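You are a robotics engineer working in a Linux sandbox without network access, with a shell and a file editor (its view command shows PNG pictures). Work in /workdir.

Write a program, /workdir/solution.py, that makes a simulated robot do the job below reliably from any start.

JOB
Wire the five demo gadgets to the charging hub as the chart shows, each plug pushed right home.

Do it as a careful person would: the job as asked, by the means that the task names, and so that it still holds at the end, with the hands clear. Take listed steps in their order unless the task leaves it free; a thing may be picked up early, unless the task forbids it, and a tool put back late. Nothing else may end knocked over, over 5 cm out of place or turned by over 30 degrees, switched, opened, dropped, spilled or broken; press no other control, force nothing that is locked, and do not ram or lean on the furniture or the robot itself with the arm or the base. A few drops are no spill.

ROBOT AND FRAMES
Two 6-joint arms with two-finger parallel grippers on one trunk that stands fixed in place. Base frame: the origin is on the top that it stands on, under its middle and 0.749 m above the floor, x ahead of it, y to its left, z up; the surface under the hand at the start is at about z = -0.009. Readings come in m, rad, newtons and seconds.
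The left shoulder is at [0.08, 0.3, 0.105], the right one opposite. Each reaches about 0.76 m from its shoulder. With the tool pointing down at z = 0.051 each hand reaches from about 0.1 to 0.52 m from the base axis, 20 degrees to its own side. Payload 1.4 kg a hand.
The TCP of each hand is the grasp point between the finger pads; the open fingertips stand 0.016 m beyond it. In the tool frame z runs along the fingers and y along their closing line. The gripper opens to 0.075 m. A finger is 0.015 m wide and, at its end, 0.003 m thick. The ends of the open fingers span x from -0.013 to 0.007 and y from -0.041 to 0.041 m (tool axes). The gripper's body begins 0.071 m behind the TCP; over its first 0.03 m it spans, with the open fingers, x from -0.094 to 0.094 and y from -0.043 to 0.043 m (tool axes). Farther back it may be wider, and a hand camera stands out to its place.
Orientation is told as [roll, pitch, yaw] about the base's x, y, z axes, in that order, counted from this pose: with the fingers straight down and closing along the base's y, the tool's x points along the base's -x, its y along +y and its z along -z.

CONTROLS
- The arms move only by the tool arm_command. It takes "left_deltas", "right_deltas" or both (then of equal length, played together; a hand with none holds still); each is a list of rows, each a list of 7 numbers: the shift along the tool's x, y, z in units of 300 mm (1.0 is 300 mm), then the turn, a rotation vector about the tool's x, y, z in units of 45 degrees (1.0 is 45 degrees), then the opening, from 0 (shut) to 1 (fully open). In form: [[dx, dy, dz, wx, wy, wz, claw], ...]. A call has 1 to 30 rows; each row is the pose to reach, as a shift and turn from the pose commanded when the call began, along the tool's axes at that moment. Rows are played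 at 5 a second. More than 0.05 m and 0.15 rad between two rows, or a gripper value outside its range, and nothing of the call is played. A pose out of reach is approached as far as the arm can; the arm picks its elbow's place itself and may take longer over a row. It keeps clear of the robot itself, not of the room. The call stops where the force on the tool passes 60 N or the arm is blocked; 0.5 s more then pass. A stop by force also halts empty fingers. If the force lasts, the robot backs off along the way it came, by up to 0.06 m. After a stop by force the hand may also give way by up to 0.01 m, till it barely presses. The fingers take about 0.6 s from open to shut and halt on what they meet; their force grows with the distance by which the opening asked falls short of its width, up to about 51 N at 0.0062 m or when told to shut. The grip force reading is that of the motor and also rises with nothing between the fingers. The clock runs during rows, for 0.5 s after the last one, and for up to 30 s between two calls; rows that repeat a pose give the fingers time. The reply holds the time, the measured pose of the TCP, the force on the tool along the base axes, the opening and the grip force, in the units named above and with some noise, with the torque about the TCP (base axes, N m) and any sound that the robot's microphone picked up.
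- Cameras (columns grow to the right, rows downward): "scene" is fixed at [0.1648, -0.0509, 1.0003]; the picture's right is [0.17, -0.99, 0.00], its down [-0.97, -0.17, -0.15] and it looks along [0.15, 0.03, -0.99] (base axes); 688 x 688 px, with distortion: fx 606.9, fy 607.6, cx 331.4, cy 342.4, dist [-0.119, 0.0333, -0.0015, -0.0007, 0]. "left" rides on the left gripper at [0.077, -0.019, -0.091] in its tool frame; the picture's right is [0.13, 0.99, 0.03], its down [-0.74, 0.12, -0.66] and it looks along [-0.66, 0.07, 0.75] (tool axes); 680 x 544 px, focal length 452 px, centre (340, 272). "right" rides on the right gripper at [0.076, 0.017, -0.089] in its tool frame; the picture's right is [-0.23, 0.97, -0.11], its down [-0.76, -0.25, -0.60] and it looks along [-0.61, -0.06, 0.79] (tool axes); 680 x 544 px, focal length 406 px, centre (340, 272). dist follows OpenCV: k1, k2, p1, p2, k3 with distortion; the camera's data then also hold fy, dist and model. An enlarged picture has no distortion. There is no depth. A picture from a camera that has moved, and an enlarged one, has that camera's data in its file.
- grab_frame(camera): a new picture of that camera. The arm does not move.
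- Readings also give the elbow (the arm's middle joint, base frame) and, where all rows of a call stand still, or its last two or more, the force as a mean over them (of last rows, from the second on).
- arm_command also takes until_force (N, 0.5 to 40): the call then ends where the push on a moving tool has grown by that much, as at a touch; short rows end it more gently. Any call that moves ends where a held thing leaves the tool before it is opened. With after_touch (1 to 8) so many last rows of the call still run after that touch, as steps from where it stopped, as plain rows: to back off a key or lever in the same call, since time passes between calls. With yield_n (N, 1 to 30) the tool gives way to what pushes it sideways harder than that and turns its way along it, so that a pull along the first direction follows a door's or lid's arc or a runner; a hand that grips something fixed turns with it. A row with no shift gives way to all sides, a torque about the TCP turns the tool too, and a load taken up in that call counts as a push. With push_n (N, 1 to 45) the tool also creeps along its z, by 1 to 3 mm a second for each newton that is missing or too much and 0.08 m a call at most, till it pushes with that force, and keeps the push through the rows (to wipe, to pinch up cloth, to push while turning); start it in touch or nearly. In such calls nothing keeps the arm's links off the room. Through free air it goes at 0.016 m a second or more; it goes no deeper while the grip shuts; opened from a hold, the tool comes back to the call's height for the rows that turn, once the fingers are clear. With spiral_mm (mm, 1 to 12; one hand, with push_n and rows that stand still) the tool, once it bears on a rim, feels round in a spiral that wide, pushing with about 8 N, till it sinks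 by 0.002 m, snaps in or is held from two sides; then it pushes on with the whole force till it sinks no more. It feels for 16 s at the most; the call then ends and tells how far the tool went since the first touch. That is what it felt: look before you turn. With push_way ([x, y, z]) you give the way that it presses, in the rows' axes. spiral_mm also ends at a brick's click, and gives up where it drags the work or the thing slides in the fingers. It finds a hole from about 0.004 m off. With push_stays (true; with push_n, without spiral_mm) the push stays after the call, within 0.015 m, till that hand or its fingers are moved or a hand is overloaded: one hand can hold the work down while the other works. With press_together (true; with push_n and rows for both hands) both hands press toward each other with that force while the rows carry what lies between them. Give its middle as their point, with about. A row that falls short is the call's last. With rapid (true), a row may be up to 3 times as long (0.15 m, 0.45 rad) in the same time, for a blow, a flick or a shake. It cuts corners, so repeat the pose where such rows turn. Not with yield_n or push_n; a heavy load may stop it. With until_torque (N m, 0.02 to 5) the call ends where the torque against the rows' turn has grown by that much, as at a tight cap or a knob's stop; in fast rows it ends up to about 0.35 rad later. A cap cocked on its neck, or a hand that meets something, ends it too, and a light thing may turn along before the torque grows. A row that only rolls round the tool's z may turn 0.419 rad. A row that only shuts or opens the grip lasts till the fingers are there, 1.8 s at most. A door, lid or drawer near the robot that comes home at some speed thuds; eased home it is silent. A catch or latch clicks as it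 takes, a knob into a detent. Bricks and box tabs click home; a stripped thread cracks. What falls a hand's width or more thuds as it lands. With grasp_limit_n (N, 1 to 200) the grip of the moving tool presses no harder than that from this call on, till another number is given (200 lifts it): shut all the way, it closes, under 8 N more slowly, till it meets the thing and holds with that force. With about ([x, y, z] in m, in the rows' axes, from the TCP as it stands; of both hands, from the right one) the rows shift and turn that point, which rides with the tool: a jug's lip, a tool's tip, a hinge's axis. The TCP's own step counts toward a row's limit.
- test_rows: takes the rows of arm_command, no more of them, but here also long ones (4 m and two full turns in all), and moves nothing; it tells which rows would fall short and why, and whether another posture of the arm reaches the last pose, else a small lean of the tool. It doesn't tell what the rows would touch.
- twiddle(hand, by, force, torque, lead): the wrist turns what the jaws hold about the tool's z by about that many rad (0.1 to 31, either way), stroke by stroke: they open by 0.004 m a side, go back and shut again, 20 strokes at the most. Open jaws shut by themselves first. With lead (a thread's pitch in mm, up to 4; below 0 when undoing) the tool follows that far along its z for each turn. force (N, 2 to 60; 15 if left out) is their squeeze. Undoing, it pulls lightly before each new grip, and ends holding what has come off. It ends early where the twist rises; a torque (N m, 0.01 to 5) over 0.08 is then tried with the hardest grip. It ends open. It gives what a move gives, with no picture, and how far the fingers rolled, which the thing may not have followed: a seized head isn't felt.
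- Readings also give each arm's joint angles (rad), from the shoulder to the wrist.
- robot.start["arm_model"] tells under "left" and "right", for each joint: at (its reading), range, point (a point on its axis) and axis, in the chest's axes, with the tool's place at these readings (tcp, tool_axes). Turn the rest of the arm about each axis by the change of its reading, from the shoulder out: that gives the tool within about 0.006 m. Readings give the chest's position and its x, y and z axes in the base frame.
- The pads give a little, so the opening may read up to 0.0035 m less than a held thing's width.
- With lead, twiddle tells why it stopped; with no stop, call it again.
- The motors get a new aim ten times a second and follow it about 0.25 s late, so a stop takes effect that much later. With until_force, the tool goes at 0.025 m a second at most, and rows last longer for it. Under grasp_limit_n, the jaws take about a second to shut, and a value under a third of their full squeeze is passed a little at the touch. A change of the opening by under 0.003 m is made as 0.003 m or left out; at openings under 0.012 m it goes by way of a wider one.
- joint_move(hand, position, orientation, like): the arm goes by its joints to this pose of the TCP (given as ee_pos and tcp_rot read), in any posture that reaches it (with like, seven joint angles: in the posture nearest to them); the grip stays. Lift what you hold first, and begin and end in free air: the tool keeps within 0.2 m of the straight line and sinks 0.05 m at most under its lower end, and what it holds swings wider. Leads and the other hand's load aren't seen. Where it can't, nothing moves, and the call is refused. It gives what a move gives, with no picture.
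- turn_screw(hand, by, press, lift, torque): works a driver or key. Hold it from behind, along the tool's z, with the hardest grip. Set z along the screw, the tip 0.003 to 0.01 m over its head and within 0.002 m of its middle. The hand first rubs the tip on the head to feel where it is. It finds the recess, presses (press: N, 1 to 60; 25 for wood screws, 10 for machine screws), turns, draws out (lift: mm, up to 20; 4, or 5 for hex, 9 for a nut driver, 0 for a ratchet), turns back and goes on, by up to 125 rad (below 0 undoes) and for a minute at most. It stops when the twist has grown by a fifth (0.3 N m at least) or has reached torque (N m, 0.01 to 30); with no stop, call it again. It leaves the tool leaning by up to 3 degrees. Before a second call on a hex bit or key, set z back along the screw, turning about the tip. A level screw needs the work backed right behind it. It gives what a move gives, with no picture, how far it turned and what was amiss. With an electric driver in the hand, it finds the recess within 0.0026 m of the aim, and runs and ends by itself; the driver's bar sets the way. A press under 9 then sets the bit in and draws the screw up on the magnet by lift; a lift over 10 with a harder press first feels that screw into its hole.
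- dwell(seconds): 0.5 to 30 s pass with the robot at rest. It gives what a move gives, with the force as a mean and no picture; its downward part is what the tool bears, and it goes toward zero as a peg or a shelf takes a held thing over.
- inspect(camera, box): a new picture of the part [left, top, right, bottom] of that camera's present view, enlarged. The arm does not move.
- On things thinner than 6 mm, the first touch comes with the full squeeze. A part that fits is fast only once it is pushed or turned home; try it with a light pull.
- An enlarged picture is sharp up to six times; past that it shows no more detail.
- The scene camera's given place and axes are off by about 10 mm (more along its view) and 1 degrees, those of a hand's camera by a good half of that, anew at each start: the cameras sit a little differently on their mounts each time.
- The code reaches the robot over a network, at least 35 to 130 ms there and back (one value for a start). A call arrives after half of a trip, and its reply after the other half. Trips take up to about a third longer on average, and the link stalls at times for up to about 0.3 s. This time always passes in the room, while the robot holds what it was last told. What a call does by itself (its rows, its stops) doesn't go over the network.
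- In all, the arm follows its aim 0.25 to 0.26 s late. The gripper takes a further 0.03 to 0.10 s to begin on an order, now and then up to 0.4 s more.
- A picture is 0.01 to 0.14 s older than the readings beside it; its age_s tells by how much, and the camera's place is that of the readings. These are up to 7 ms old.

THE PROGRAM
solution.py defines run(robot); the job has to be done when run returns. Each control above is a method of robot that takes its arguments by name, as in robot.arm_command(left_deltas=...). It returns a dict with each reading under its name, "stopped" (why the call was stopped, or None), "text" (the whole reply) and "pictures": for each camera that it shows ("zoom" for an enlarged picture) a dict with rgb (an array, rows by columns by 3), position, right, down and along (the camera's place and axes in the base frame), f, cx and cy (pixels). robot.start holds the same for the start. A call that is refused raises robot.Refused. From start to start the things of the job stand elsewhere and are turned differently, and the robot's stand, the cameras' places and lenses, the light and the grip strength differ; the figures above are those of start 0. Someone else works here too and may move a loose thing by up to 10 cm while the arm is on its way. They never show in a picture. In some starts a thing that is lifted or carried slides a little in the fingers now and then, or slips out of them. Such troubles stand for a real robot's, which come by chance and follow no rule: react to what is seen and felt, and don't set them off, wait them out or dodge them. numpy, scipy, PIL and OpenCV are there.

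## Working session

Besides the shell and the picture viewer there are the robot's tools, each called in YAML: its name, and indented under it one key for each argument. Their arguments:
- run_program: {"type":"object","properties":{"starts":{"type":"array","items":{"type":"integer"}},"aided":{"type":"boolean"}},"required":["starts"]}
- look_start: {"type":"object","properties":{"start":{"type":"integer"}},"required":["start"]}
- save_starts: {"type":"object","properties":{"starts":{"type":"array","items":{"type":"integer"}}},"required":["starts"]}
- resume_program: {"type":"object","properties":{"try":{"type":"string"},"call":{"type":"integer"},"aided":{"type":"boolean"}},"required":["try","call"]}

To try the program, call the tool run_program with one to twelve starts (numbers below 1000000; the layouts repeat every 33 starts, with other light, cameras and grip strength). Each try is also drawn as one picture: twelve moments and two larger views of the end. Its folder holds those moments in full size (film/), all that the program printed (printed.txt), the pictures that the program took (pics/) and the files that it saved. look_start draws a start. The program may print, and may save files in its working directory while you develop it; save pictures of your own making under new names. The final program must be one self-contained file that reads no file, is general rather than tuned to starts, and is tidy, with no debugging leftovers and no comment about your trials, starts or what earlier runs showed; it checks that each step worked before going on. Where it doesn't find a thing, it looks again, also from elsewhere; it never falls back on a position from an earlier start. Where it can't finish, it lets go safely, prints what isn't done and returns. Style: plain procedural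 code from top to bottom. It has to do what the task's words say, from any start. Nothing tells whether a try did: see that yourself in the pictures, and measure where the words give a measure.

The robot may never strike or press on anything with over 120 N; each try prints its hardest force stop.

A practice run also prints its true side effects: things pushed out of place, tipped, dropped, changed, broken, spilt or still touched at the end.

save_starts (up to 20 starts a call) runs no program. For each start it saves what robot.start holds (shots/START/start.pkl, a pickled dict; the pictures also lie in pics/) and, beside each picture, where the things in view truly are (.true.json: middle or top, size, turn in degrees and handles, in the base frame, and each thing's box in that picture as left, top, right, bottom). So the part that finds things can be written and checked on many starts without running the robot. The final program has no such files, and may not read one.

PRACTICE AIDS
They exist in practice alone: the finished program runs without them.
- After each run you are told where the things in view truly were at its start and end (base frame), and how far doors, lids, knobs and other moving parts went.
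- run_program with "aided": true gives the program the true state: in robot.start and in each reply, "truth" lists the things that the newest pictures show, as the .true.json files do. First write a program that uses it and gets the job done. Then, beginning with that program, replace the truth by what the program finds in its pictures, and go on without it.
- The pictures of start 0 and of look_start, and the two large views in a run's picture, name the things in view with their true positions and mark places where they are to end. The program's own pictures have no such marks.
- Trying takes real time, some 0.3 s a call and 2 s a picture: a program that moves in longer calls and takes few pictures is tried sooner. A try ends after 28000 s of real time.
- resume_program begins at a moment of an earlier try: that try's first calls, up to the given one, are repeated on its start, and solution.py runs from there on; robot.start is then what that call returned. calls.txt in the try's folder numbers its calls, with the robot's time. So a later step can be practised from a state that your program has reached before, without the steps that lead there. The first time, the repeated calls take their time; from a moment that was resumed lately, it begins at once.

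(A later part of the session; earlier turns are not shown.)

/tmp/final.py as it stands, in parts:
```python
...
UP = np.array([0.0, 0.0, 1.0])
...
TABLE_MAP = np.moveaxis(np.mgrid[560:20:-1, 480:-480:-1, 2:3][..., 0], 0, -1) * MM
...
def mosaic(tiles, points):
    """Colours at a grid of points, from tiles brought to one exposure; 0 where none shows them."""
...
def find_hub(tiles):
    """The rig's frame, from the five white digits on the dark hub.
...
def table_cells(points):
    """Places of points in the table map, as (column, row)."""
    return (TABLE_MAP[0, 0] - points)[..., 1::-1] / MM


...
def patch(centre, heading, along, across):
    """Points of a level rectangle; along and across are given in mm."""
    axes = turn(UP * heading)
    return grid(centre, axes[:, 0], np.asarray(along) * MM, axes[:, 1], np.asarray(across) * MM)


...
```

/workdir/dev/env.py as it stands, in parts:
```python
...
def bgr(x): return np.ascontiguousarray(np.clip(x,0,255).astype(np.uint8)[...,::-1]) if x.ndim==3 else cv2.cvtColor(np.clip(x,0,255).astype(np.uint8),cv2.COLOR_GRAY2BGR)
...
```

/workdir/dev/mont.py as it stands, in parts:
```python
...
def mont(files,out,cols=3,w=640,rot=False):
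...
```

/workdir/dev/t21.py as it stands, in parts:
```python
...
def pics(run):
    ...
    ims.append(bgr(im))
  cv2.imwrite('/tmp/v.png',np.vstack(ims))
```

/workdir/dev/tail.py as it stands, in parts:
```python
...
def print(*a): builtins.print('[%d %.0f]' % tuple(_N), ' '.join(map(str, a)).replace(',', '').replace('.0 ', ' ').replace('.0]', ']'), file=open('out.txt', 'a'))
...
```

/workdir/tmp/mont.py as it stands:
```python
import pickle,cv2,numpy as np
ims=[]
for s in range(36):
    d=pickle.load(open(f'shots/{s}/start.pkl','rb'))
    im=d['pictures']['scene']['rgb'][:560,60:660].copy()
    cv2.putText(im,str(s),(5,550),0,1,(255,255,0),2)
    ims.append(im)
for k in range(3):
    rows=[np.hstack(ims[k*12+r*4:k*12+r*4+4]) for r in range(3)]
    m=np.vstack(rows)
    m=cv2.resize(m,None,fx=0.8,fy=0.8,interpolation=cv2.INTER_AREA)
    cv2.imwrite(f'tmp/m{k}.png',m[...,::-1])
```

run_program:
  starts: [69,70,72,74,75,76,78,79,81,82,85,86]

```text
start 69: the program ran to its end; ended at 1014 s after 867 calls; force stops 0; side effects: none; picture: runs/063_start69/film.png
truly, at the start (base frame, m): yellow lead middle [0.303, 0.149, -0.003]; yellow large plug middle [0.362, 0.309, -0.003], turned -15.0 degrees; yellow round plug middle [0.267, -0.01, -0.001], turned -170.0 degrees; red lead middle [0.126, -0.075, -0.005]; red large plug middle [0.134, 0.094, -0.003], turned -2.0 degrees; red small plug middle [0.111, -0.244, -0.003], turned 167.0 degrees; green lead middle [0.289, -0.074, -0.005]; green large plug middle [0.312, 0.096, -0.003], turned -12.0 degrees; green round plug middle [0.28, -0.246, -0.002], turned 178.0 degrees; blue lead middle [0.314, 0.066, -0.005]; blue large plug middle [0.277, 0.218, -0.002], turned 48.0 degrees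; blue small plug middle [0.29, -0.101, -0.003], turned 174.0 degrees; purple lead middle [0.161, 0.011, -0.005]; purple large plug middle [0.156, 0.183, -0.003], turned 2.0 degrees; purple small plug middle [0.166, -0.159, -0.003], turned -179.0 degrees; camera module middle [0.306, -0.405, 0.008], turned -95.0 degrees
truly, at the end (base frame, m): yellow lead middle [0.308, 0.08, 0.023]; yellow large plug middle [0.322, 0.109, 0.013], turned 84.0 degrees; yellow round plug middle [0.387, 0.119, 0.059], turned -95.0 degrees; red lead middle [0.277, 0.153, 0.043]; red large plug middle [0.318, 0.065, 0.013], turned -96.0 degrees; red small plug middle [0.395, 0.223, 0.06], turned -95.0 degrees; green lead middle [0.258, -0.032, 0.019]; green large plug middle [0.314, 0.022, 0.013], turned -95.0 degrees; green round plug middle [0.368, -0.088, 0.059], turned -95.0 degrees; blue lead middle [0.26, 0.008, 0.02]; blue large plug middle [0.31, -0.022, 0.013], turned -96.0 degrees; blue small plug middle [0.376, 0.016, 0.059], turned -95.0 degrees; purple lead middle [0.246, -0.135, 0.025]; purple large plug middle [0.306, -0.066, 0.013], turned -95.0 degrees; purple small plug middle [0.356, -0.191, 0.059], turned -95.0 degrees; chassis middle [0.158, -0.524, 0.004], turned -108.0 degrees

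start 70: the program ran to its end; ended at 977 s after 847 calls; force stops 0; side effects: none; picture: runs/063_start70/film.png
truly, at the start (base frame, m): yellow lead middle [0.371, 0.097, -0.003]; yellow large plug middle [0.392, 0.266, -0.001], turned -7.0 degrees; yellow round plug middle [0.349, -0.075, 0.001], turned 172.0 degrees; red lead middle [0.241, -0.108, -0.003]; red large plug middle [0.264, 0.033, -0.001], turned 47.0 degrees; red small plug middle [0.127, -0.23, -0.001], turned 128.0 degrees; green lead middle [0.315, -0.003, 0.001]; green large plug middle [0.336, 0.14, 0.0], turned 28.0 degrees; green round plug middle [0.295, -0.161, 0.001], turned -153.0 degrees; blue lead middle [0.284, -0.077, -0.002]; blue large plug middle [0.367, 0.071, 0.002], turned -36.0 degrees; blue small plug middle [0.202, -0.227, -0.001], turned 149.0 degrees; purple lead middle [0.158, 0.103, -0.003]; purple large plug middle [0.275, 0.203, -0.001], turned -66.0 degrees; purple small plug middle [0.176, -0.024, -0.001], turned -133.0 degrees; camera module middle [0.318, -0.426, 0.01], turned -101.0 degrees
truly, at the end (base frame, m): yellow lead middle [0.352, 0.053, 0.017]; yellow large plug middle [0.388, 0.076, 0.013], turned -101.0 degrees; yellow round plug middle [0.449, 0.087, 0.062], turned -100.0 degrees; red lead middle [0.355, 0.147, 0.027]; red large plug middle [0.38, 0.037, 0.013], turned -102.0 degrees; red small plug middle [0.47, 0.189, 0.061], turned -100.0 degrees; green lead middle [0.328, -0.031, 0.02]; green large plug middle [0.372, -0.003, 0.014], turned -103.0 degrees; green round plug middle [0.409, -0.117, 0.062], turned -100.0 degrees; blue lead middle [0.329, -0.019, 0.021]; blue large plug middle [0.364, -0.043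, 0.013], turned -102.0 degrees; blue small plug middle [0.43, -0.015, 0.061], turned -101.0 degrees; purple lead middle [0.29, -0.15, 0.023]; purple large plug middle [0.357, -0.083, 0.014], turned -101.0 degrees; purple small plug middle [0.389, -0.219, 0.061], turned -101.0 degrees; chassis middle [0.162, -0.518, 0.006], turned -93.0 degrees

start 72: the program ran to its end; ended at 890 s after 700 calls; force stops 0; side effects: none; picture: runs/063_start72/film.png
truly, at the start (base frame, m): yellow lead middle [0.25, 0.138, -0.002]; yellow large plug middle [0.335, 0.273, 0.0], turned -56.0 degrees; yellow round plug middle [0.265, -0.019, 0.001], turned -152.0 degrees; red lead middle [0.178, 0.052, 0.001]; red large plug middle [0.219, 0.195, 0.0], turned 18.0 degrees; red small plug middle [0.087, -0.081, 0.0], turned 175.0 degrees; green lead middle [0.349, -0.068, -0.001]; green large plug middle [0.294, 0.078, 0.0], turned 47.0 degrees; green round plug middle [0.328, -0.234, 0.001], turned 167.0 degrees; blue lead middle [0.355, 0.051, -0.002]; blue large plug middle [0.42, 0.205, 0.0], turned -7.0 degrees; blue small plug middle [0.317, -0.108, 0.0], turned -173.0 degrees; purple lead middle [0.194, -0.016, -0.001]; purple large plug middle [0.266, 0.121, 0.0], turned -59.0 degrees; purple small plug middle [0.214, -0.174, 0.0], turned -165.0 degrees; camera module middle [0.325, -0.418, 0.01], turned -100.0 degrees
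truly, at the end (base frame, m): yellow lead middle [0.333, 0.083, 0.036]; yellow large plug middle [0.386, 0.088, 0.015], turned -101.0 degrees; yellow round plug middle [0.45, 0.097, 0.061], turned -100.0 degrees; red lead middle [0.363, 0.161, 0.021]; red large plug middle [0.378, 0.047, 0.015], turned -101.0 degrees; red small plug middle [0.466, 0.2, 0.062], turned -100.0 degrees; green lead middle [0.308, -0.054, 0.019]; green large plug middle [0.371, 0.006, 0.014], turned -101.0 degrees; green round plug middle [0.413, -0.107, 0.061], turned -100.0 degrees; blue lead middle [0.352, 0.021, 0.024]; blue large plug middle [0.364, -0.035, 0.015], turned -101.0 degrees; blue small plug middle [0.429, -0.004, 0.062], turned 80.0 degrees; purple lead middle [0.291, -0.145, 0.027]; purple large plug middle [0.356, -0.075, 0.015], turned -101.0 degrees; purple small plug middle [0.392, -0.209, 0.061], turned -100.0 degrees; chassis middle [0.181, -0.507, 0.006], turned -82.0 degrees

start 74: the program ran to its end; ended at 1177 s after 874 calls; force stops 0; side effects: none; picture: runs/063_start74/film.png
truly, at the start (base frame, m): yellow lead middle [0.243, 0.028, -0.002]; yellow large plug middle [0.26, 0.191, -0.004], turned -11.0 degrees; yellow round plug middle [0.304, -0.109, -0.002], turned -131.0 degrees; red lead middle [0.132, -0.065, -0.006]; red large plug middle [0.079, 0.094, -0.004], turned 6.0 degrees; red small plug middle [0.231, -0.201, -0.004], turned -136.0 degrees; green lead middle [0.365, -0.115, -0.006]; green large plug middle [0.337, 0.048, -0.004], turned 25.0 degrees; green round plug middle [0.433, -0.268, -0.003], turned -145.0 degrees; blue lead middle [0.267, -0.121, -0.006]; blue large plug middle [0.215, 0.039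, -0.003], turned 22.0 degrees; blue small plug middle [0.322, -0.278, -0.004], turned -147.0 degrees; purple lead middle [0.165, 0.018, -0.006]; purple large plug middle [0.211, 0.162, -0.004], turned -18.0 degrees; purple small plug middle [0.232, -0.088, -0.004], turned -103.0 degrees; front cover middle [0.41, -0.451, 0.002], turned -67.0 degrees
truly, at the end (base frame, m): yellow lead middle [0.32, 0.048, 0.018]; yellow large plug middle [0.348, 0.081, 0.011], turned -76.0 degrees; yellow round plug middle [0.404, 0.116, 0.057], turned -77.0 degrees; red lead middle [0.288, 0.128, 0.026]; red large plug middle [0.358, 0.041, 0.011], turned -77.0 degrees; red small plug middle [0.376, 0.216, 0.058], turned -76.0 degrees; green lead middle [0.336, -0.079, 0.014]; green large plug middle [0.368, 0.0, 0.011], turned -75.0 degrees; green round plug middle [0.454, -0.086, 0.057], turned -76.0 degrees; blue lead middle [0.345, -0.065, 0.017]; blue large plug middle [0.378, -0.04, 0.011], turned -77.0 degrees; blue small plug middle [0.425, 0.014, 0.058], turned -76.0 degrees; purple lead middle [0.355, -0.171, 0.022]; purple large plug middle [0.388, -0.081, 0.012], turned -76.0 degrees; purple small plug middle [0.475, -0.188, 0.057], turned -75.0 degrees; chassis middle [0.402, -0.555, 0.003], turned -52.0 degrees

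start 75: the program ran to its end; ended at 1118 s after 878 calls; force stops 0; side effects: none; picture: runs/063_start75/film.png
truly, at the start (base frame, m): yellow lead middle [0.342, 0.103, 0.001]; yellow large plug middle [0.406, 0.262, 0.003], turned -22.0 degrees; yellow round plug middle [0.277, -0.056, 0.004], turned 158.0 degrees; red lead middle [0.152, -0.025, 0.001]; red large plug middle [0.193, 0.108, 0.003], turned 43.0 degrees; red small plug middle [0.141, -0.163, 0.003], turned -141.0 degrees; green lead middle [0.365, -0.013, 0.001]; green large plug middle [0.353, 0.158, 0.003], turned 4.0 degrees; green round plug middle [0.376, -0.184, 0.004], turned -176.0 degrees; blue lead middle [0.295, 0.057, 0.001]; blue large plug middle [0.278, 0.195, 0.003], turned 48.0 degrees; blue small plug middle [0.225, -0.092, 0.003], turned 155.0 degrees; purple lead middle [0.317, 0.176, 0.002]; purple large plug middle [0.266, 0.334, 0.003], turned -5.0 degrees; purple small plug middle [0.343, 0.012, 0.003], turned 174.0 degrees; camera module middle [0.349, -0.361, 0.013], turned -96.0 degrees
truly, at the end (base frame, m): yellow lead middle [0.354, 0.112, 0.027]; yellow large plug middle [0.373, 0.15, 0.017], turned -95.0 degrees; yellow round plug middle [0.439, 0.161, 0.064], turned -95.0 degrees; red lead middle [0.336, 0.216, 0.026]; red large plug middle [0.369, 0.108, 0.018], turned -97.0 degrees; red small plug middle [0.447, 0.265, 0.064], turned -95.0 degrees; green lead middle [0.342, 0.031, 0.038]; green large plug middle [0.364, 0.066, 0.018], turned -98.0 degrees; green round plug middle [0.416, -0.045, 0.064], turned -96.0 degrees; blue lead middle [0.32, 0.01, 0.032]; blue large plug middle [0.359, 0.023, 0.018], turned -97.0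 degrees; blue small plug middle [0.424, 0.058, 0.064], turned -96.0 degrees; purple lead middle [0.32, -0.092, 0.022]; purple large plug middle [0.354, -0.02, 0.018], turned -97.0 degrees; purple small plug middle [0.402, -0.148, 0.065], turned -96.0 degrees; chassis middle [0.22, -0.472, 0.009], turned -96.0 degrees

start 76: the program ran to its end; ended at 856 s after 741 calls; force stops 0; side effects: none; picture: runs/063_start76/film.png
truly, at the start (base frame, m): yellow lead middle [0.343, 0.072, -0.001]; yellow large plug middle [0.354, 0.242, 0.0], turned -4.0 degrees; yellow round plug middle [0.332, -0.098, 0.001], turned 176.0 degrees; red lead middle [0.261, -0.105, 0.001]; red large plug middle [0.154, -0.006, 0.001], turned 90.0 degrees; red small plug middle [0.328, -0.253, 0.001], turned -134.0 degrees; green lead middle [0.346, 0.055, 0.001]; green large plug middle [0.279, 0.209, 0.0], turned 28.0 degrees; green round plug middle [0.363, -0.11, 0.002], turned 170.0 degrees; blue lead middle [0.404, -0.107, -0.001]; blue large plug middle [0.38, 0.051, 0.0], turned -14.0 degrees; blue small plug middle [0.436, -0.27, 0.001], turned 176.0 degrees; purple lead middle [0.227, -0.025, 0.0]; purple large plug middle [0.182, 0.109, 0.003], turned -19.0 degrees; purple small plug middle [0.323, -0.163, 0.001], turned -140.0 degrees; front cover middle [0.4, -0.439, 0.006], turned -107.0 degrees
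truly, at the end (base frame, m): yellow lead middle [0.335, 0.084, 0.021]; yellow large plug middle [0.378, 0.1, 0.015], turned -81.0 degrees; yellow round plug middle [0.436, 0.132, 0.061], turned -64.0 degrees; red lead middle [0.321, 0.151, 0.03]; red large plug middle [0.384, 0.06, 0.015], turned -82.0 degrees; red small plug middle [0.416, 0.234, 0.062], turned -81.0 degrees; green lead middle [0.352, -0.056, 0.018]; green large plug middle [0.39, 0.019, 0.015], turned -80.0 degrees; green round plug middle [0.468, -0.073, 0.061], turned -79.0 degrees; blue lead middle [0.378, -0.048, 0.023]; blue large plug middle [0.397, -0.02, 0.015], turned -81.0 degrees; blue small plug middle [0.448, 0.029, 0.062], turned -80.0 degrees; purple lead middle [0.369, -0.145, 0.026]; purple large plug middle [0.403, -0.061, 0.015], turned -81.0 degrees; purple small plug middle [0.481, -0.177, 0.062], turned -81.0 degrees; front cover middle [0.4, -0.439, 0.006], turned -107.0 degrees

start 78: the program ran to its end; ended at 756 s after 600 calls; force stops 0; side effects: none; picture: runs/063_start78/film.png
truly, at the start (base frame, m): yellow lead middle [0.287, 0.136, 0.0]; yellow large plug middle [0.276, 0.306, 0.001], turned -2.0 degrees; yellow round plug middle [0.333, -0.026, 0.006], turned -156.0 degrees; red lead middle [0.341, -0.108, 0.001]; red large plug middle [0.345, 0.063, 0.001], turned -2.0 degrees; red small plug middle [0.345, -0.279, 0.002], turned -177.0 degrees; green lead middle [0.315, 0.042, 0.0]; green large plug middle [0.284, 0.21, 0.003], turned 5.0 degrees; green round plug middle [0.367, -0.12, 0.003], turned -162.0 degrees; blue lead middle [0.257, -0.041, 0.0]; blue large plug middle [0.245, 0.128, 0.001], turned 10.0 degrees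; blue small plug middle [0.273, -0.208, 0.002], turned -163.0 degrees; purple lead middle [0.135, 0.122, 0.0]; purple large plug middle [0.179, 0.284, 0.001], turned -13.0 degrees; purple small plug middle [0.14, -0.042, 0.002], turned -173.0 degrees; camera module middle [0.426, -0.385, 0.012], turned -84.0 degrees
truly, at the end (base frame, m): yellow lead middle [0.294, 0.105, 0.022]; yellow large plug middle [0.34, 0.119, 0.017], turned -84.0 degrees; yellow round plug middle [0.401, 0.144, 0.063], turned 141.0 degrees; red lead middle [0.285, 0.161, 0.042]; red large plug middle [0.345, 0.076, 0.017], turned -84.0 degrees; red small plug middle [0.387, 0.247, 0.063], turned -83.0 degrees; green lead middle [0.31, -0.046, 0.021]; green large plug middle [0.35, 0.034, 0.016], turned -83.0 degrees; green round plug middle [0.424, -0.063, 0.063], turned -83.0 degrees; blue lead middle [0.305, -0.018, 0.035]; blue large plug middle [0.354, -0.008, 0.016], turned -84.0 degrees; blue small plug middle [0.41, 0.04, 0.063], turned -82.0 degrees; purple lead middle [0.316, -0.132, 0.023]; purple large plug middle [0.359, -0.05, 0.017], turned -84.0 degrees; purple small plug middle [0.432, -0.166, 0.063], turned -84.0 degrees; chassis middle [0.317, -0.502, 0.008], turned -78.0 degrees

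start 79: the program ran to its end; ended at 1012 s after 813 calls; force stops 0; side effects: none; picture: runs/063_start79/film.png
truly, at the start (base frame, m): yellow lead middle [0.293, 0.173, 0.002]; yellow large plug middle [0.287, 0.335, 0.002], turned 23.0 degrees; yellow round plug middle [0.299, 0.013, 0.004], turned -137.0 degrees; red lead middle [0.159, -0.03, 0.0]; red large plug middle [0.165, 0.138, 0.002], turned 9.0 degrees; red small plug middle [0.172, -0.194, 0.002], turned -156.0 degrees; green lead middle [0.334, 0.085, 0.001]; green large plug middle [0.296, 0.252, 0.002], turned 13.0 degrees; green round plug middle [0.373, -0.084, 0.004], turned -167.0 degrees; blue lead middle [0.388, -0.088, 0.0]; blue large plug middle [0.361, 0.08, 0.002], turned 6.0 degrees; blue small plug middle [0.428, -0.254, 0.002], turned -164.0 degrees; purple lead middle [0.243, 0.031, 0.0]; purple large plug middle [0.216, 0.185, 0.002], turned -33.0 degrees; purple small plug middle [0.324, -0.116, 0.002], turned -150.0 degrees; front cover middle [0.375, -0.411, 0.008], turned -107.0 degrees
truly, at the end (base frame, m): yellow lead middle [0.329, 0.077, 0.023]; yellow large plug middle [0.356, 0.117, 0.017], turned -75.0 degrees; yellow round plug middle [0.407, 0.151, 0.065], turned -75.0 degrees; red lead middle [0.297, 0.167, 0.031]; red large plug middle [0.366, 0.077, 0.017], turned -77.0 degrees; red small plug middle [0.384, 0.253, 0.064], turned -76.0 degrees; green lead middle [0.342, -0.013, 0.032]; green large plug middle [0.376, 0.037, 0.017], turned 103.0 degrees; green round plug middle [0.457, -0.051, 0.065], turned 105.0 degrees; blue lead middle [0.34, -0.02, 0.027]; blue large plug middle [0.386, -0.003, 0.017], turned -77.0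 degrees; blue small plug middle [0.434, 0.051, 0.064], turned -75.0 degrees; purple lead middle [0.369, -0.14, 0.025]; purple large plug middle [0.396, -0.044, 0.018], turned -77.0 degrees; purple small plug middle [0.483, -0.151, 0.064], turned -75.0 degrees; front cover middle [0.375, -0.411, 0.008], turned -107.0 degrees

start 81: the program ran to its end; ended at 2862 s after 2757 calls; force stops 1, the hardest at 60 N; side effects: none; picture: runs/063_start81/film.png
truly, at the start (base frame, m): yellow lead middle [0.313, -0.006, -0.001]; yellow large plug middle [0.293, 0.156, 0.001], turned 10.0 degrees; yellow round plug middle [0.28, -0.17, 0.002], turned 164.0 degrees; red lead middle [0.144, 0.009, -0.001]; red large plug middle [0.227, 0.118, 0.001], turned -89.0 degrees; red small plug middle [0.163, -0.152, 0.001], turned -164.0 degrees; green lead middle [0.319, -0.083, 0.0]; green large plug middle [0.387, 0.071, 0.001], turned -31.0 degrees; green round plug middle [0.313, -0.248, 0.002], turned -168.0 degrees; blue lead middle [0.235, -0.111, -0.001]; blue large plug middle [0.288, 0.045, 0.001], turned -24.0 degrees; blue small plug middle [0.267, -0.262, 0.001], turned -156.0 degrees; purple lead middle [0.359, -0.118, -0.001]; purple large plug middle [0.405, 0.042, 0.001], turned -7.0 degrees; purple small plug middle [0.36, -0.265, 0.001], turned -142.0 degrees; camera module middle [0.346, -0.48, 0.011], turned -100.0 degrees
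truly, at the end (base frame, m): yellow lead middle [0.368, -0.009, 0.022]; yellow large plug middle [0.401, 0.028, 0.016], turned -96.0 degrees; yellow round plug middle [0.465, 0.035, 0.061], turned -98.0 degrees; red lead middle [0.371, 0.064, 0.02]; red large plug middle [0.395, -0.013, 0.015], turned -101.0 degrees; red small plug middle [0.482, 0.138, 0.062], turned 83.0 degrees; green lead middle [0.359, -0.094, 0.02]; green large plug middle [0.388, -0.056, 0.015], turned -100.0 degrees; green round plug middle [0.431, -0.169, 0.061], turned -101.0 degrees; blue lead middle [0.346, -0.059, 0.036]; blue large plug middle [0.379, -0.098, 0.016], turned -102.0 degrees; blue small plug middle [0.447, -0.067, 0.063], turned -99.0 degrees; purple lead middle [0.354, -0.209, 0.031]; purple large plug middle [0.373, -0.141, 0.016], turned 81.0 degrees; purple small plug middle [0.412, -0.271, 0.062], turned 79.0 degrees; front cover middle [0.219, -0.482, 0.006], turned -128.0 degrees

start 82: the program ran to its end; ended at 1128 s after 972 calls; force stops 0; side effects: none; picture: runs/063_start82/film.png
truly, at the start (base frame, m): yellow lead middle [0.367, 0.111, -0.005]; yellow large plug middle [0.347, 0.268, -0.003], turned -10.0 degrees; yellow round plug middle [0.374, -0.058, -0.002], turned -180.0 degrees; red lead middle [0.189, -0.072, -0.006]; red large plug middle [0.218, 0.077, -0.004], turned -36.0 degrees; red small plug middle [0.261, -0.216, -0.004], turned -148.0 degrees; green lead middle [0.302, -0.134, -0.006]; green large plug middle [0.333, 0.031, -0.004], turned -11.0 degrees; green round plug middle [0.348, -0.274, -0.002], turned -112.0 degrees; blue lead middle [0.38, -0.018, -0.005]; blue large plug middle [0.358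, 0.15, -0.004], turned 10.0 degrees; blue small plug middle [0.392, -0.189, -0.004], turned -178.0 degrees; purple lead middle [0.259, 0.116, -0.006]; purple large plug middle [0.25, 0.266, -0.004], turned -38.0 degrees; purple small plug middle [0.274, -0.03, -0.004], turned 137.0 degrees; camera module middle [0.469, -0.441, 0.007], turned -83.0 degrees
truly, at the end (base frame, m): yellow lead middle [0.35, 0.027, 0.016]; yellow large plug middle [0.376, 0.058, 0.011], turned -84.0 degrees; yellow round plug middle [0.433, 0.087, 0.058], turned -81.0 degrees; red lead middle [0.318, 0.107, 0.034]; red large plug middle [0.381, 0.017, 0.011], turned -83.0 degrees; red small plug middle [0.418, 0.19, 0.058], turned -82.0 degrees; green lead middle [0.358, -0.052, 0.015]; green large plug middle [0.386, -0.023, 0.011], turned -84.0 degrees; green round plug middle [0.459, -0.119, 0.058], turned -82.0 degrees; blue lead middle [0.348, -0.042, 0.019]; blue large plug middle [0.391, -0.064, 0.011], turned -85.0 degrees; blue small plug middle [0.444, -0.017, 0.058], turned -81.0 degrees; purple lead middle [0.355, -0.189, 0.016]; purple large plug middle [0.396, -0.105, 0.01], turned -82.0 degrees; purple small plug middle [0.471, -0.222, 0.058], turned -83.0 degrees; chassis middle [0.35, -0.581, 0.003], turned -88.0 degrees

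start 85: the program ran to its end; ended at 882 s after 751 calls; force stops 0; side effects: none; picture: runs/063_start85/film.png
truly, at the start (base frame, m): yellow lead middle [0.316, 0.167, -0.007]; yellow large plug middle [0.36, 0.328, -0.005], turned -38.0 degrees; yellow round plug middle [0.271, 0.002, -0.004], turned 162.0 degrees; red lead middle [0.133, 0.116, -0.007]; red large plug middle [0.186, 0.275, -0.005], turned -31.0 degrees; red small plug middle [0.147, -0.047, -0.005], turned -157.0 degrees; green lead middle [0.329, 0.053, -0.006]; green large plug middle [0.406, 0.205, -0.005], turned -16.0 degrees; green round plug middle [0.275, -0.109, -0.004], turned 165.0 degrees; blue lead middle [0.212, 0.002, -0.007]; blue large plug middle [0.23, 0.169, -0.005], turned -11.0 degrees; blue small plug middle [0.253, -0.157, -0.005], turned -152.0 degrees; purple lead middle [0.364, 0.159, -0.007]; purple large plug middle [0.402, 0.327, -0.005], turned -13.0 degrees; purple small plug middle [0.326, -0.007, -0.005], turned 167.0 degrees; camera module middle [0.319, -0.387, 0.005], turned -100.0 degrees
truly, at the end (base frame, m): yellow lead middle [0.348, 0.094, 0.01]; yellow large plug middle [0.377, 0.122, 0.01], turned -101.0 degrees; yellow round plug middle [0.441, 0.128, 0.057], turned -100.0 degrees; red lead middle [0.339, 0.186, 0.033]; red large plug middle [0.369, 0.08, 0.011], turned -101.0 degrees; red small plug middle [0.457, 0.231, 0.058], turned -98.0 degrees; green lead middle [0.298, -0.017, 0.018]; green large plug middle [0.362, 0.037, 0.01], turned -99.0 degrees; green round plug middle [0.405, -0.076, 0.056], turned -100.0 degrees; blue lead middle [0.303, 0.002, 0.03]; blue large plug middle [0.354, -0.005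, 0.01], turned -101.0 degrees; blue small plug middle [0.422, 0.026, 0.056], turned -100.0 degrees; purple lead middle [0.282, -0.114, 0.018]; purple large plug middle [0.347, -0.048, 0.01], turned -100.0 degrees; purple small plug middle [0.385, -0.179, 0.056], turned -97.0 degrees; chassis middle [0.166, -0.486, 0.001], turned -104.0 degrees

start 86: the program ran to its end; ended at 1065 s after 876 calls; force stops 0; side effects: none; picture: runs/063_start86/film.png
truly, at the start (base frame, m): yellow lead middle [0.295, 0.061, -0.004]; yellow large plug middle [0.275, 0.231, -0.003], turned 7.0 degrees; yellow round plug middle [0.313, -0.11, -0.001], turned -176.0 degrees; red lead middle [0.226, -0.143, -0.004]; red large plug middle [0.154, 0.013, -0.003], turned 25.0 degrees; red small plug middle [0.297, -0.298, -0.003], turned -155.0 degrees; green lead middle [0.327, -0.005, -0.004]; green large plug middle [0.33, 0.166, -0.003], turned -2.0 degrees; green round plug middle [0.32, -0.177, -0.001], turned 173.0 degrees; blue lead middle [0.212, -0.021, -0.002]; blue large plug middle [0.218, 0.15, -0.003], turned 0.0 degrees; blue small plug middle [0.216, -0.19, -0.003], turned -173.0 degrees; purple lead middle [0.225, 0.054, -0.001]; purple large plug middle [0.246, 0.213, -0.001], turned -13.0 degrees; purple small plug middle [0.277, -0.079, -0.001], turned -153.0 degrees; camera module middle [0.394, -0.415, 0.008], turned -87.0 degrees
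truly, at the end (base frame, m): yellow lead middle [0.284, 0.076, 0.029]; yellow large plug middle [0.336, 0.093, 0.012], turned -87.0 degrees; yellow round plug middle [0.396, 0.115, 0.059], turned -86.0 degrees; red lead middle [0.284, 0.143, 0.029]; red large plug middle [0.338, 0.05, 0.012], turned -87.0 degrees; red small plug middle [0.389, 0.219, 0.06], turned -87.0 degrees; green lead middle [0.307, -0.089, 0.014]; green large plug middle [0.34, 0.009, 0.012], turned -89.0 degrees; green round plug middle [0.405, -0.093, 0.059], turned -87.0 degrees; blue lead middle [0.314, -0.054, 0.018]; blue large plug middle [0.343, -0.034, 0.012], turned -87.0 degrees; blue small plug middle [0.4, 0.011, 0.059], turned -85.0 degrees; purple lead middle [0.311, -0.145, 0.019]; purple large plug middle [0.345, -0.076, 0.013], turned -88.0 degrees; purple small plug middle [0.411, -0.197, 0.059], turned -86.0 degrees; front cover middle [0.264, -0.448, 0.003], turned -52.0 degrees
```

```bash
cd /workdir; wc -c runs/063_*/printed.txt | grep -v " 0 "; cat > /tmp/e63.py <<'E'
import numpy as np
D={69:([322,109,13,318,65,13,314,22,13,310,-22,13,306,-66,13],[387,119,59,395,223,60,368,-88,59,376,16,59,356,-191,59]),
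70:([388,76,13,380,37,13,372,-3,14,364,-43,13,357,-83,14],[449,87,62,470,189,61,409,-117,62,430,-15,61,389,-219,61]),
72:([386,88,15,378,47,15,371,6,14,364,-35,15,356,-75,15],[450,97,61,466,200,62,413,-107,61,429,-4,62,392,-209,61]),
74:([348,81,11,358,41,11,368,0,11,378,-40,11,388,-81,12],[404,116,57,376,216,58,454,-86,57,425,14,58,475,-188,57]),
75:([373,150,17,369,108,18,364,66,18,359,23,18,354,-20,18],[439,161,64,447,265,64,416,-45,64,424,58,64,402,-148,65]),
76:([378,100,15,384,60,15,390,19,15,397,-20,15,403,-61,15],[436,132,61,416,234,62,468,-73,61,448,29,62,481,-177,62]),
78:([340,119,17,345,76,17,350,34,16,354,-8,16,359,-50,17],[401,144,63,387,247,63,424,-63,63,410,40,63,432,-166,63]),
79:([356,117,17,366,77,17,376,37,17,386,-3,17,396,-44,18],[407,151,65,384,253,64,457,-51,65,434,51,64,483,-151,64]),
81:([401,28,16,395,-13,15,388,-56,15,379,-98,16,373,-141,16],[465,35,61,482,138,62,431,-169,61,447,-67,63,412,-271,62]),
82:([376,58,11,381,17,11,386,-23,11,391,-64,11,396,-105,10],[433,87,58,418,190,58,459,-119,58,444,-17,58,471,-222,58]),
85:([377,122,10,369,80,11,362,37,10,354,-5,10,347,-48,10],[441,128,57,457,231,58,405,-76,56,422,26,56,385,-179,56]),
86:([336,93,12,338,50,12,340,9,12,343,-34,12,345,-76,13],[396,115,59,389,219,60,405,-93,59,400,11,59,411,-197,59])}
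np.set_printoptions(precision=1,suppress=True,linewidth=200)
for s,(h,g) in D.items():
    h=np.reshape(h,(5,3)).astype(float); g=np.reshape(g,(5,3)).astype(float)
    v=(h[0]-h[4]+0.5*(h[1]-h[3]))[:2]; v/=np.hypot(*v); u=np.array([v[1],-v[0]]); hd=h[:,:2]@u-np.median(h[:,:2]@u)
    v=(g[1]-g[4])[:2]; v/=np.hypot(*v); u=np.array([v[1],-v[0]]); o=np.median(h[:,:2]@u); c=np.mean(h[:,:2]@v)
    print(s,'hub depth',hd,'v',(h[:,:2]@v-c).round(),'| gadget depth',g[:,:2]@u-o,'v',(g[:,:2]@v-c).round())
E
python3 /tmp/e63.py
```

```text
0 runs/063_start69/printed.txt
0 runs/063_start70/printed.txt
0 runs/063_start72/printed.txt
0 runs/063_start74/printed.txt
0 runs/063_start75/printed.txt
0 runs/063_start76/printed.txt
0 runs/063_start78/printed.txt
0 runs/063_start79/printed.txt
0 runs/063_start81/printed.txt
0 runs/063_start82/printed.txt
0 runs/063_start85/printed.txt
0 runs/063_start86/printed.txt
0 total
69 hub depth [ 0.  0. -0. -0.  0.] v [ 88.  44.   0. -44. -88.] | gadget depth [63.6 61.8 64.1 62.3 61.8] v [ 104.  208. -104.    0. -208.]
70 hub depth [ 0.4  0.  -0.2 -0.3  0.5] v [ 81.  41.   0. -41. -81.] | gadget depth [57.9 58.7 58.4 59.2 58.7] v [ 103.  208. -104.   -0. -208.]
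72 hub depth [ 0.1 -0.4  0.   0.4 -0.3] v [ 83.  41.  -0. -42. -83.] | gadget depth [61.5 58.9 61.4 58.9 58.9] v [ 103.  208. -104.    0. -208.]
74 hub depth [0.  0.1 0.  0.1 0. ] v [ 83.  42.  -0. -41. -84.] | gadget depth [62.5 59.1 63.  58.6 59.1] v [ 104.  208. -104.   -0. -208.]
75 hub depth [-0.3  0.4  0.1  0.  -0.1] v [ 85.  43.   1. -43. -86.] | gadget depth [64.4 61.1 63.9 60.7 61.1] v [ 103.  207. -104.   -1. -208.]
76 hub depth [ 0.2 -0.  -0.5  0.4  0. ] v [ 81.  41.  -1. -40. -82.] | gadget depth [62.6 58.8 62.2 58.4 58.8] v [ 104.  208. -104.    0. -208.]
78 hub depth [-0.2  0.   0.4 -0.3  0. ] v [ 85.  42.  -0. -42. -85.] | gadget depth [63.  60.3 63.5 60.7 60.3] v [ 104.  207. -105.   -1. -208.]
79 hub depth [-0.   0.   0.   0.1 -0.1] v [ 83.  41.   0. -41. -83.] | gadget depth [57.2 59.2 57.7 59.7 59.2] v [ 104.  208. -105.   -0. -208.]
81 hub depth [-0.8  0.2  0.5 -1.3  0. ] v [ 85.  44.   0. -43. -86.] | gadget depth [61.  60.4 61.9 60.5 60.4] v [ 103.  207. -104.   -1. -208.]
82 hub depth [ 0. -0.  0.  0. -0.] v [ 82.  41.   0. -41. -82.] | gadget depth [60.7 58.9 60.2 58.3 58.9] v [ 104.  208. -104.   -1. -208.]
85 hub depth [ 0.  -0.6  0.  -0.6  0. ] v [ 86.  43.  -0. -43. -86.] | gadget depth [62.1 60.1 62.  61.1 60.1] v [ 103.  207. -104.   -1. -209.]
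86 hub depth [ 0.2 -0.1 -0.4  0.3  0. ] v [ 85.  42.   1. -42. -85.] | gadget depth [61.1 59.6 59.1 59.6 59.6] v [ 104.  208. -105.   -1. -209.]
```

View /workdir/runs/063_start81/film.png

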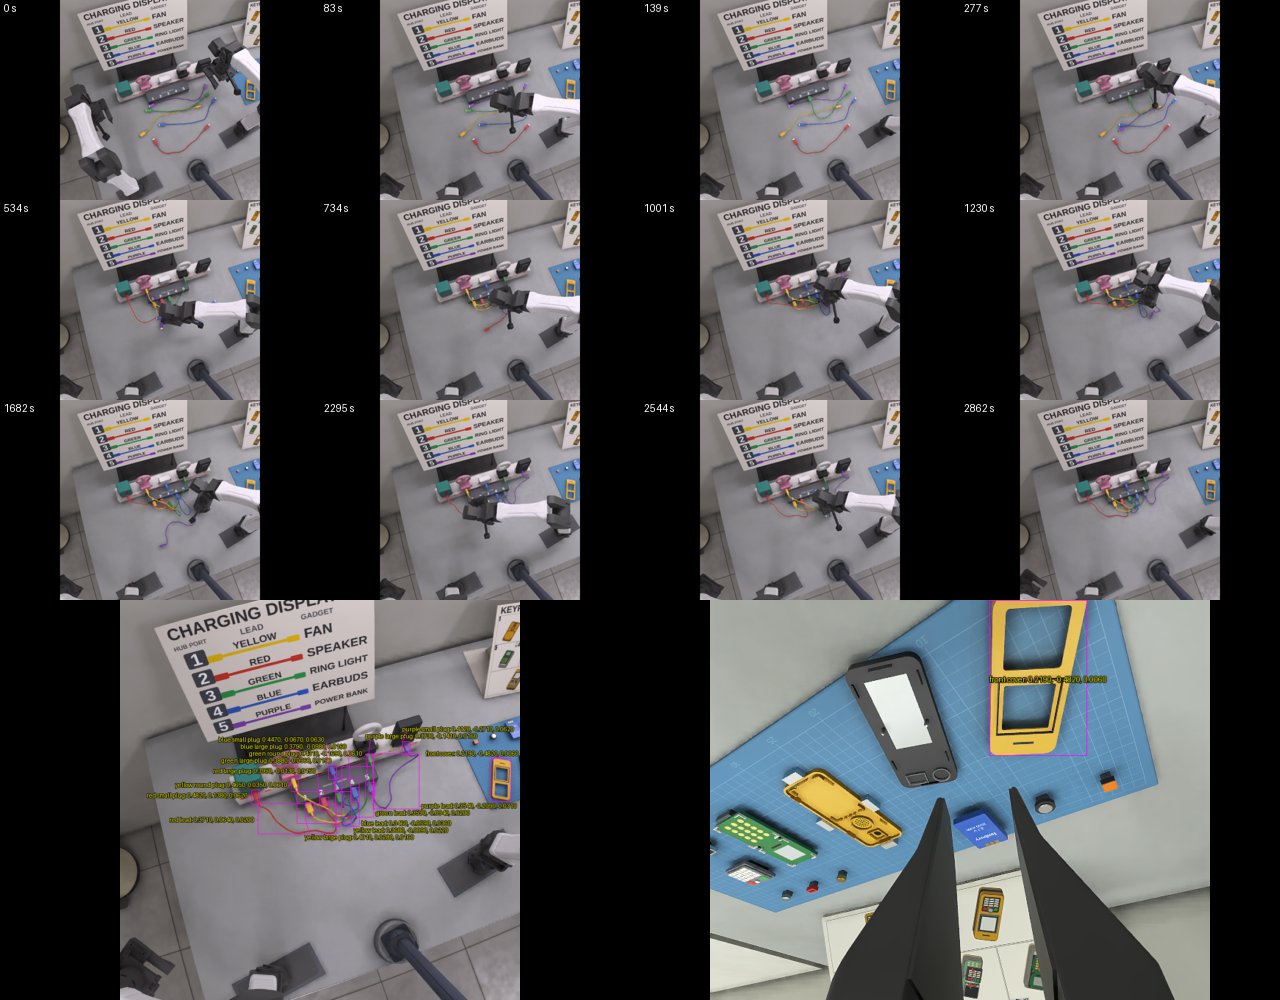

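```bash
cd /workdir && cat > dev/t22.py <<'E'
"""t22.py RUN v z u0 : strip of one plug in each overhead look"""
import sys; A=sys.argv[1:]; __name__='x'
exec(open('/workdir/dev/t21.py').read())
run=A[0]; v,z,u0=map(float,A[1:4])
G=pics(run); rig=find_hub(G[0]); ims=[]
for g in G[2:]:
    area=patch(rig['origin']+UP*z/1000,rig['heading'],np.arange(u0+25,u0-55,-0.2),np.arange(v+14,v-14,-0.2)); im=mosaic(g,area)
    if im.max()==0: continue
    im=bgr(im); im[:,0]=255; im[::25,::4]=255; cv2.putText(im,str(g[0]['n']),(3,14),0,0.5,(0,255,255),1); ims.append(im)
ims=ims[-int(A[4]) if A[4:] else 0:]
while len(ims)%10: ims.append(ims[0]*0)
cv2.imwrite('/tmp/v.png',np.vstack([np.hstack(ims[k:k+10]) for k in range(0,len(ims),10)]))
E
python3 dev/t22.py 063_start86 -104 70 60 20
```

```text
(no output)
```

View /tmp/v.png

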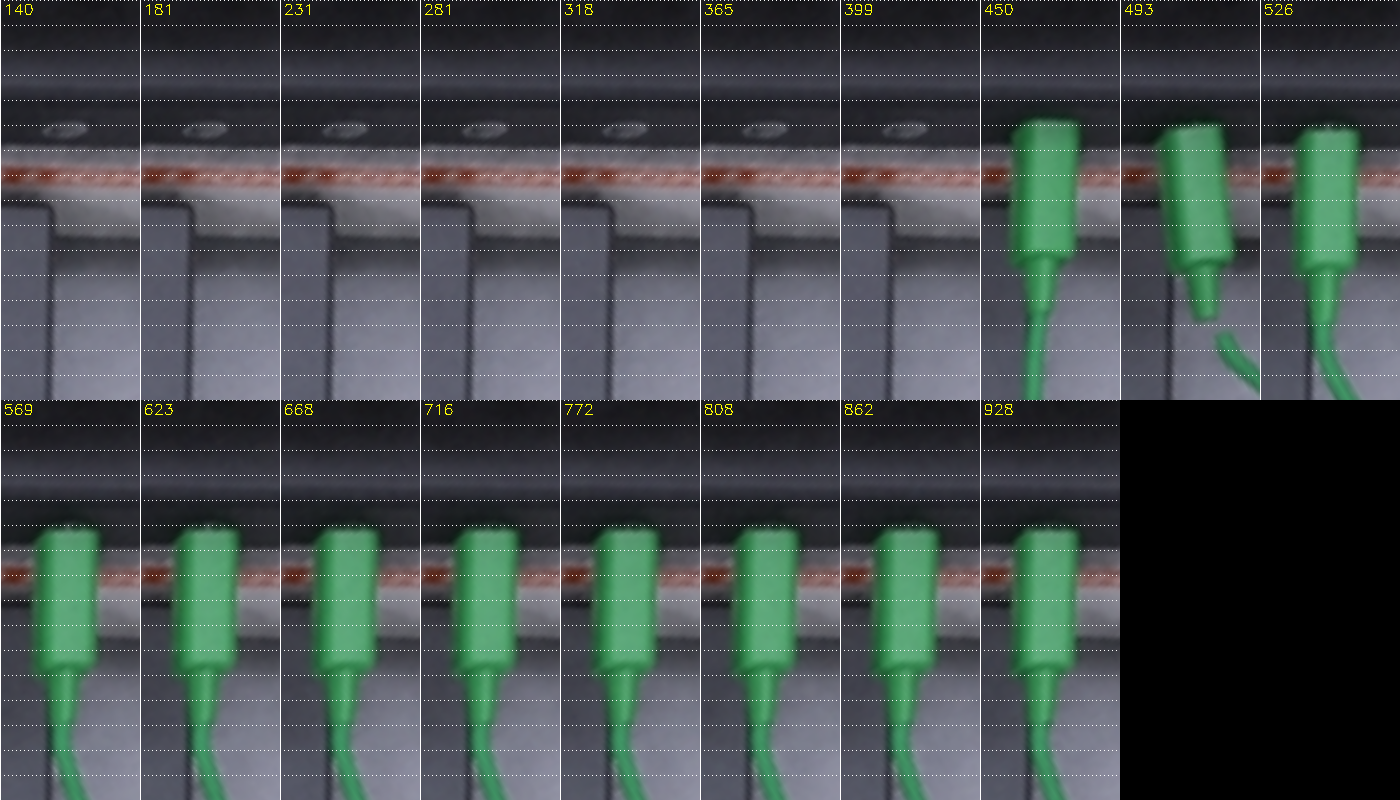

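```bash
cd /workdir && cat dev/seq.py dev/mont.py | head -40; ls runs/063_start86/pics | grep png | awk -F_ '$1>=448 && $1<=500' | tr '\n' ' '; grep -n "def look_from_above" -A45 src/*.py | cut -d- -f3- 
```

```text
"""seq.py RUN n ... : overhead pictures only"""
exec(open('/workdir/dev/env.py').read())
ims=[];cols=int(([a[1:] for a in sys.argv if a[0]=="c"]+[3])[0])
for a in sys.argv[1:]:
    if 'start' in a: run=a; continue
    if a[0]=='c': cols=int(a[1:]); continue
    f=[f for f in P(run,'table') if int(f.split('/')[-1][:4])<=int(a)][-1]; w=ld(f)
    im=bgr(mosaic(w['tiles'],TABLE_MAP)); c=table_cells(w['rig']['origin']).astype(int)
    im=np.pad(im,((100,100),(100,100),(0,0)))[c[1]+40:c[1]+400,c[0]+100-280:c[0]+100+280].copy()
    cv2.putText(im,run[9:]+' '+a,(5,350),0,0.7,(0,255,255),2); W=1500//cols; ims.append(cv2.resize(im,(W,W*360//560),interpolation=cv2.INTER_AREA))
ims+=[ims[0]*0]*(-len(ims)%cols); cv2.imwrite('/tmp/v.png',np.vstack([np.hstack(ims[i:i+cols]) for i in range(0,len(ims),cols)]))
import sys,cv2,numpy as np
def mont(files,out,cols=3,w=640,rot=False):
    ims=[]
    for f in files:
        im=cv2.imread(f) if isinstance(f,str) else f
        if rot: im=im[::-1,::-1].copy()
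        im=cv2.resize(im,(w,int(w*im.shape[0]/im.shape[1])),interpolation=cv2.INTER_AREA)
        if isinstance(f,str): cv2.putText(im,f.split('/')[-1][:-4],(4,16),0,0.5,(0,255,255),1)
        ims.append(im)
    h=max(i.shape[0] for i in ims)
    ims=[np.pad(i,((0,h-i.shape[0]),(0,0),(0,0))) for i in ims]
    while len(ims)%cols: ims.append(ims[0]*0)
    cv2.imwrite(out,np.vstack([np.hstack(ims[i:i+cols]) for i in range(0,len(ims),cols)]))
if __name__=='__main__':
    a=sys.argv[1:]; rot='-r' in a; a=[x for x in a if x!='-r']
    mont(a[3:],a[0],int(a[1]),int(a[2]),rot)
450_zoom.png 451_zoom.png 452_zoom.png 453_zoom.png 454_zoom.png 461_zoom.png 464_zoom.png 493_zoom.png 494_zoom.png 495_zoom.png 496_zoom.png 497_zoom.png src/j_plan.py:86:def look_from_above(world):
    """Find the leads and their plugs as they lie now, and check those that are plugged in."""
    for arm in world["arms"]:
        park(world, arm)
    area = TABLE_MAP[::10, 30:-30:10]
    area = area[in_rig(world, area)[..., 0] < 0.1]
    tiles = take_tiles(world, area, 0.8 * MM)
    popped = any("pop" in arm["heard"] for arm in world["arms"])
    for job in world["jobs"]:
        if job["done"] and seated_share(world, job, tiles) < 0.8: print("SEAT", job["name"], seated_share(world, job, tiles), popped)  # DEV
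        job["done"] = job["done"] and seated_share(world, job, tiles) > (0.6 if popped else 0.3)
    for arm in world["arms"]:
        arm["heard"] = ""
    world["layers"], world["plugs"] = lead_layers(tiles, world["rig"], world["hues"]), [[] for _ in world["hues"]]
    note_plugs(world, world["layers"], tiles[0]["position"])
    dump("table", dict({k: v for k, v in world.items() if k not in ("robot", "arms", "view", "layers")}, tiles=tiles, hands=[dict({k: v for k, v in a.items() if k not in ("robot", "camera")}, mount=dict(a["camera"], rgb=None)) for a in world["arms"]], truth=dict(world["robot"].truth)))  # DEV


def look_with_hands(world):
    """Search the table with the hands' cameras, for plugs that can't be seen from above."""
    for arm in world["arms"]:
        for picture in table_views(world, arm):
            note_plugs(world, lead_layers([picture], world["rig"], world["hues"]), picture["position"])


# ---------------------------------------------------------------- choosing the next step

def clutter(world, job, pose, behind, ahead, aside):
    """Share of the table round a place that other leads cover, finished ones twice; the distances are in mm."""
    area = patch(pose[0], heading_of(pose[1][:, 0]), np.arange(-behind, ahead + 1, 2), np.arange(-aside, aside + 1, 2))
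    leads = [*range(len(world["layers"])), *finished_leads(world)]
    return sum(read_map(world["layers"][lead], area).mean() for lead in leads if lead != job["lead"])


def lies_under(world, job, lead, first=0):
    """Whether that lead lies across the job's cord, from this point of the cord on."""
    cord = job["plug"]["cord"][first:]
    points = np.linspace(cord[:-1], cord[1:], 5, endpoint=False).reshape(-1, 3)
    across = np.tile(np.cross(UP, np.diff(cord, axis=0)), (5, 1)) * 0.3
    own = np.max([read_map(world["layers"][job["lead"]], points + side * across) for side in (-1, 0, 1)], 0)
    return np.sum((own < 0.5) & (read_map(world["layers"][lead], points) > 0.5)) > 1


def its_turn(world, job):
    """A lead's hub end goes in first, unless it has to be drawn far out, gadget end ahead."""
    other = other_end(world, job)
```

```bash
cd /workdir && cat > dev/t23.py <<'E'
"""t23.py RUN n.. : overhead mosaics of a run without dumps"""
import sys; A=sys.argv[1:]; __name__='x'
exec(open('/workdir/dev/t21.py').read())
G=pics(A[0]); ims=[]; cols=2; crop=False
for a in A[1:]:
    if a[0]=='c': cols=int(a[1:]); crop=True; c=table_cells(find_hub(G[0])['origin']).astype(int); continue
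    g=[g for g in G if g[0]['n']<=int(a)][-1]; im=bgr(mosaic(g,TABLE_MAP))
    if crop: im=np.pad(im,((100,100),(100,100),(0,0)))[c[1]+20:c[1]+340,c[0]+100-250:c[0]+100+250].copy()
    cv2.putText(im,str(g[0]['n']),(3,20),0,0.7,(0,255,255),2); ims.append(im)
mont(ims,'/tmp/v.png',cols,1500//cols)
E
python3 dev/t23.py 063_start86 399 450 493 526; sed -n '415,475p' runs/063_start86/calls.txt | awk '{printf "%s %s %s; ", $1,$2,substr($4,1,4)}'
```

```text
415 494.1 test; 416 494.4 test; 417 494.7 test; 418 499.7 arm_; 419 499.9 insp; 420 500.9 test; 421 502.3 arm_; 422 502.4 insp; 423 503.6 arm_; 424 504.6 arm_; 425 505.6 arm_; 426 506.7 arm_; 427 507.5 arm_; 428 508.3 arm_; 429 509.7 arm_; 430 511.2 arm_; 431 511.4 test; 432 511.7 test; 433 514.1 arm_; 434 514.4 test; 435 516.0 arm_; 436 517.9 arm_; 437 519.7 arm_; 438 521.3 arm_; 439 523.0 arm_; 440 523.9 arm_; 441 527.9 arm_; 442 529.3 arm_; 443 530.3 arm_; 444 530.5 test; 445 530.9 test; 446 531.2 test; 447 531.4 insp; 448 531.5 insp; 449 531.7 insp; 450 531.8 insp; 451 531.9 insp; 452 532.8 test; 453 532.9 test; 454 533.0 test; 455 533.3 test; 456 533.4 test; 457 533.5 test; 458 533.7 test; 459 533.8 test; 460 534.1 test; 461 534.2 test; 462 534.8 test; 463 535.0 test; 464 535.2 test; 465 535.4 test; 466 535.7 test; 467 535.8 test; 468 535.9 test; 469 536.0 test; 470 536.1 test; 471 536.3 test; 472 536.5 test; 473 536.7 test; 474 538.2 arm_; 475 539.3 arm_; 
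```

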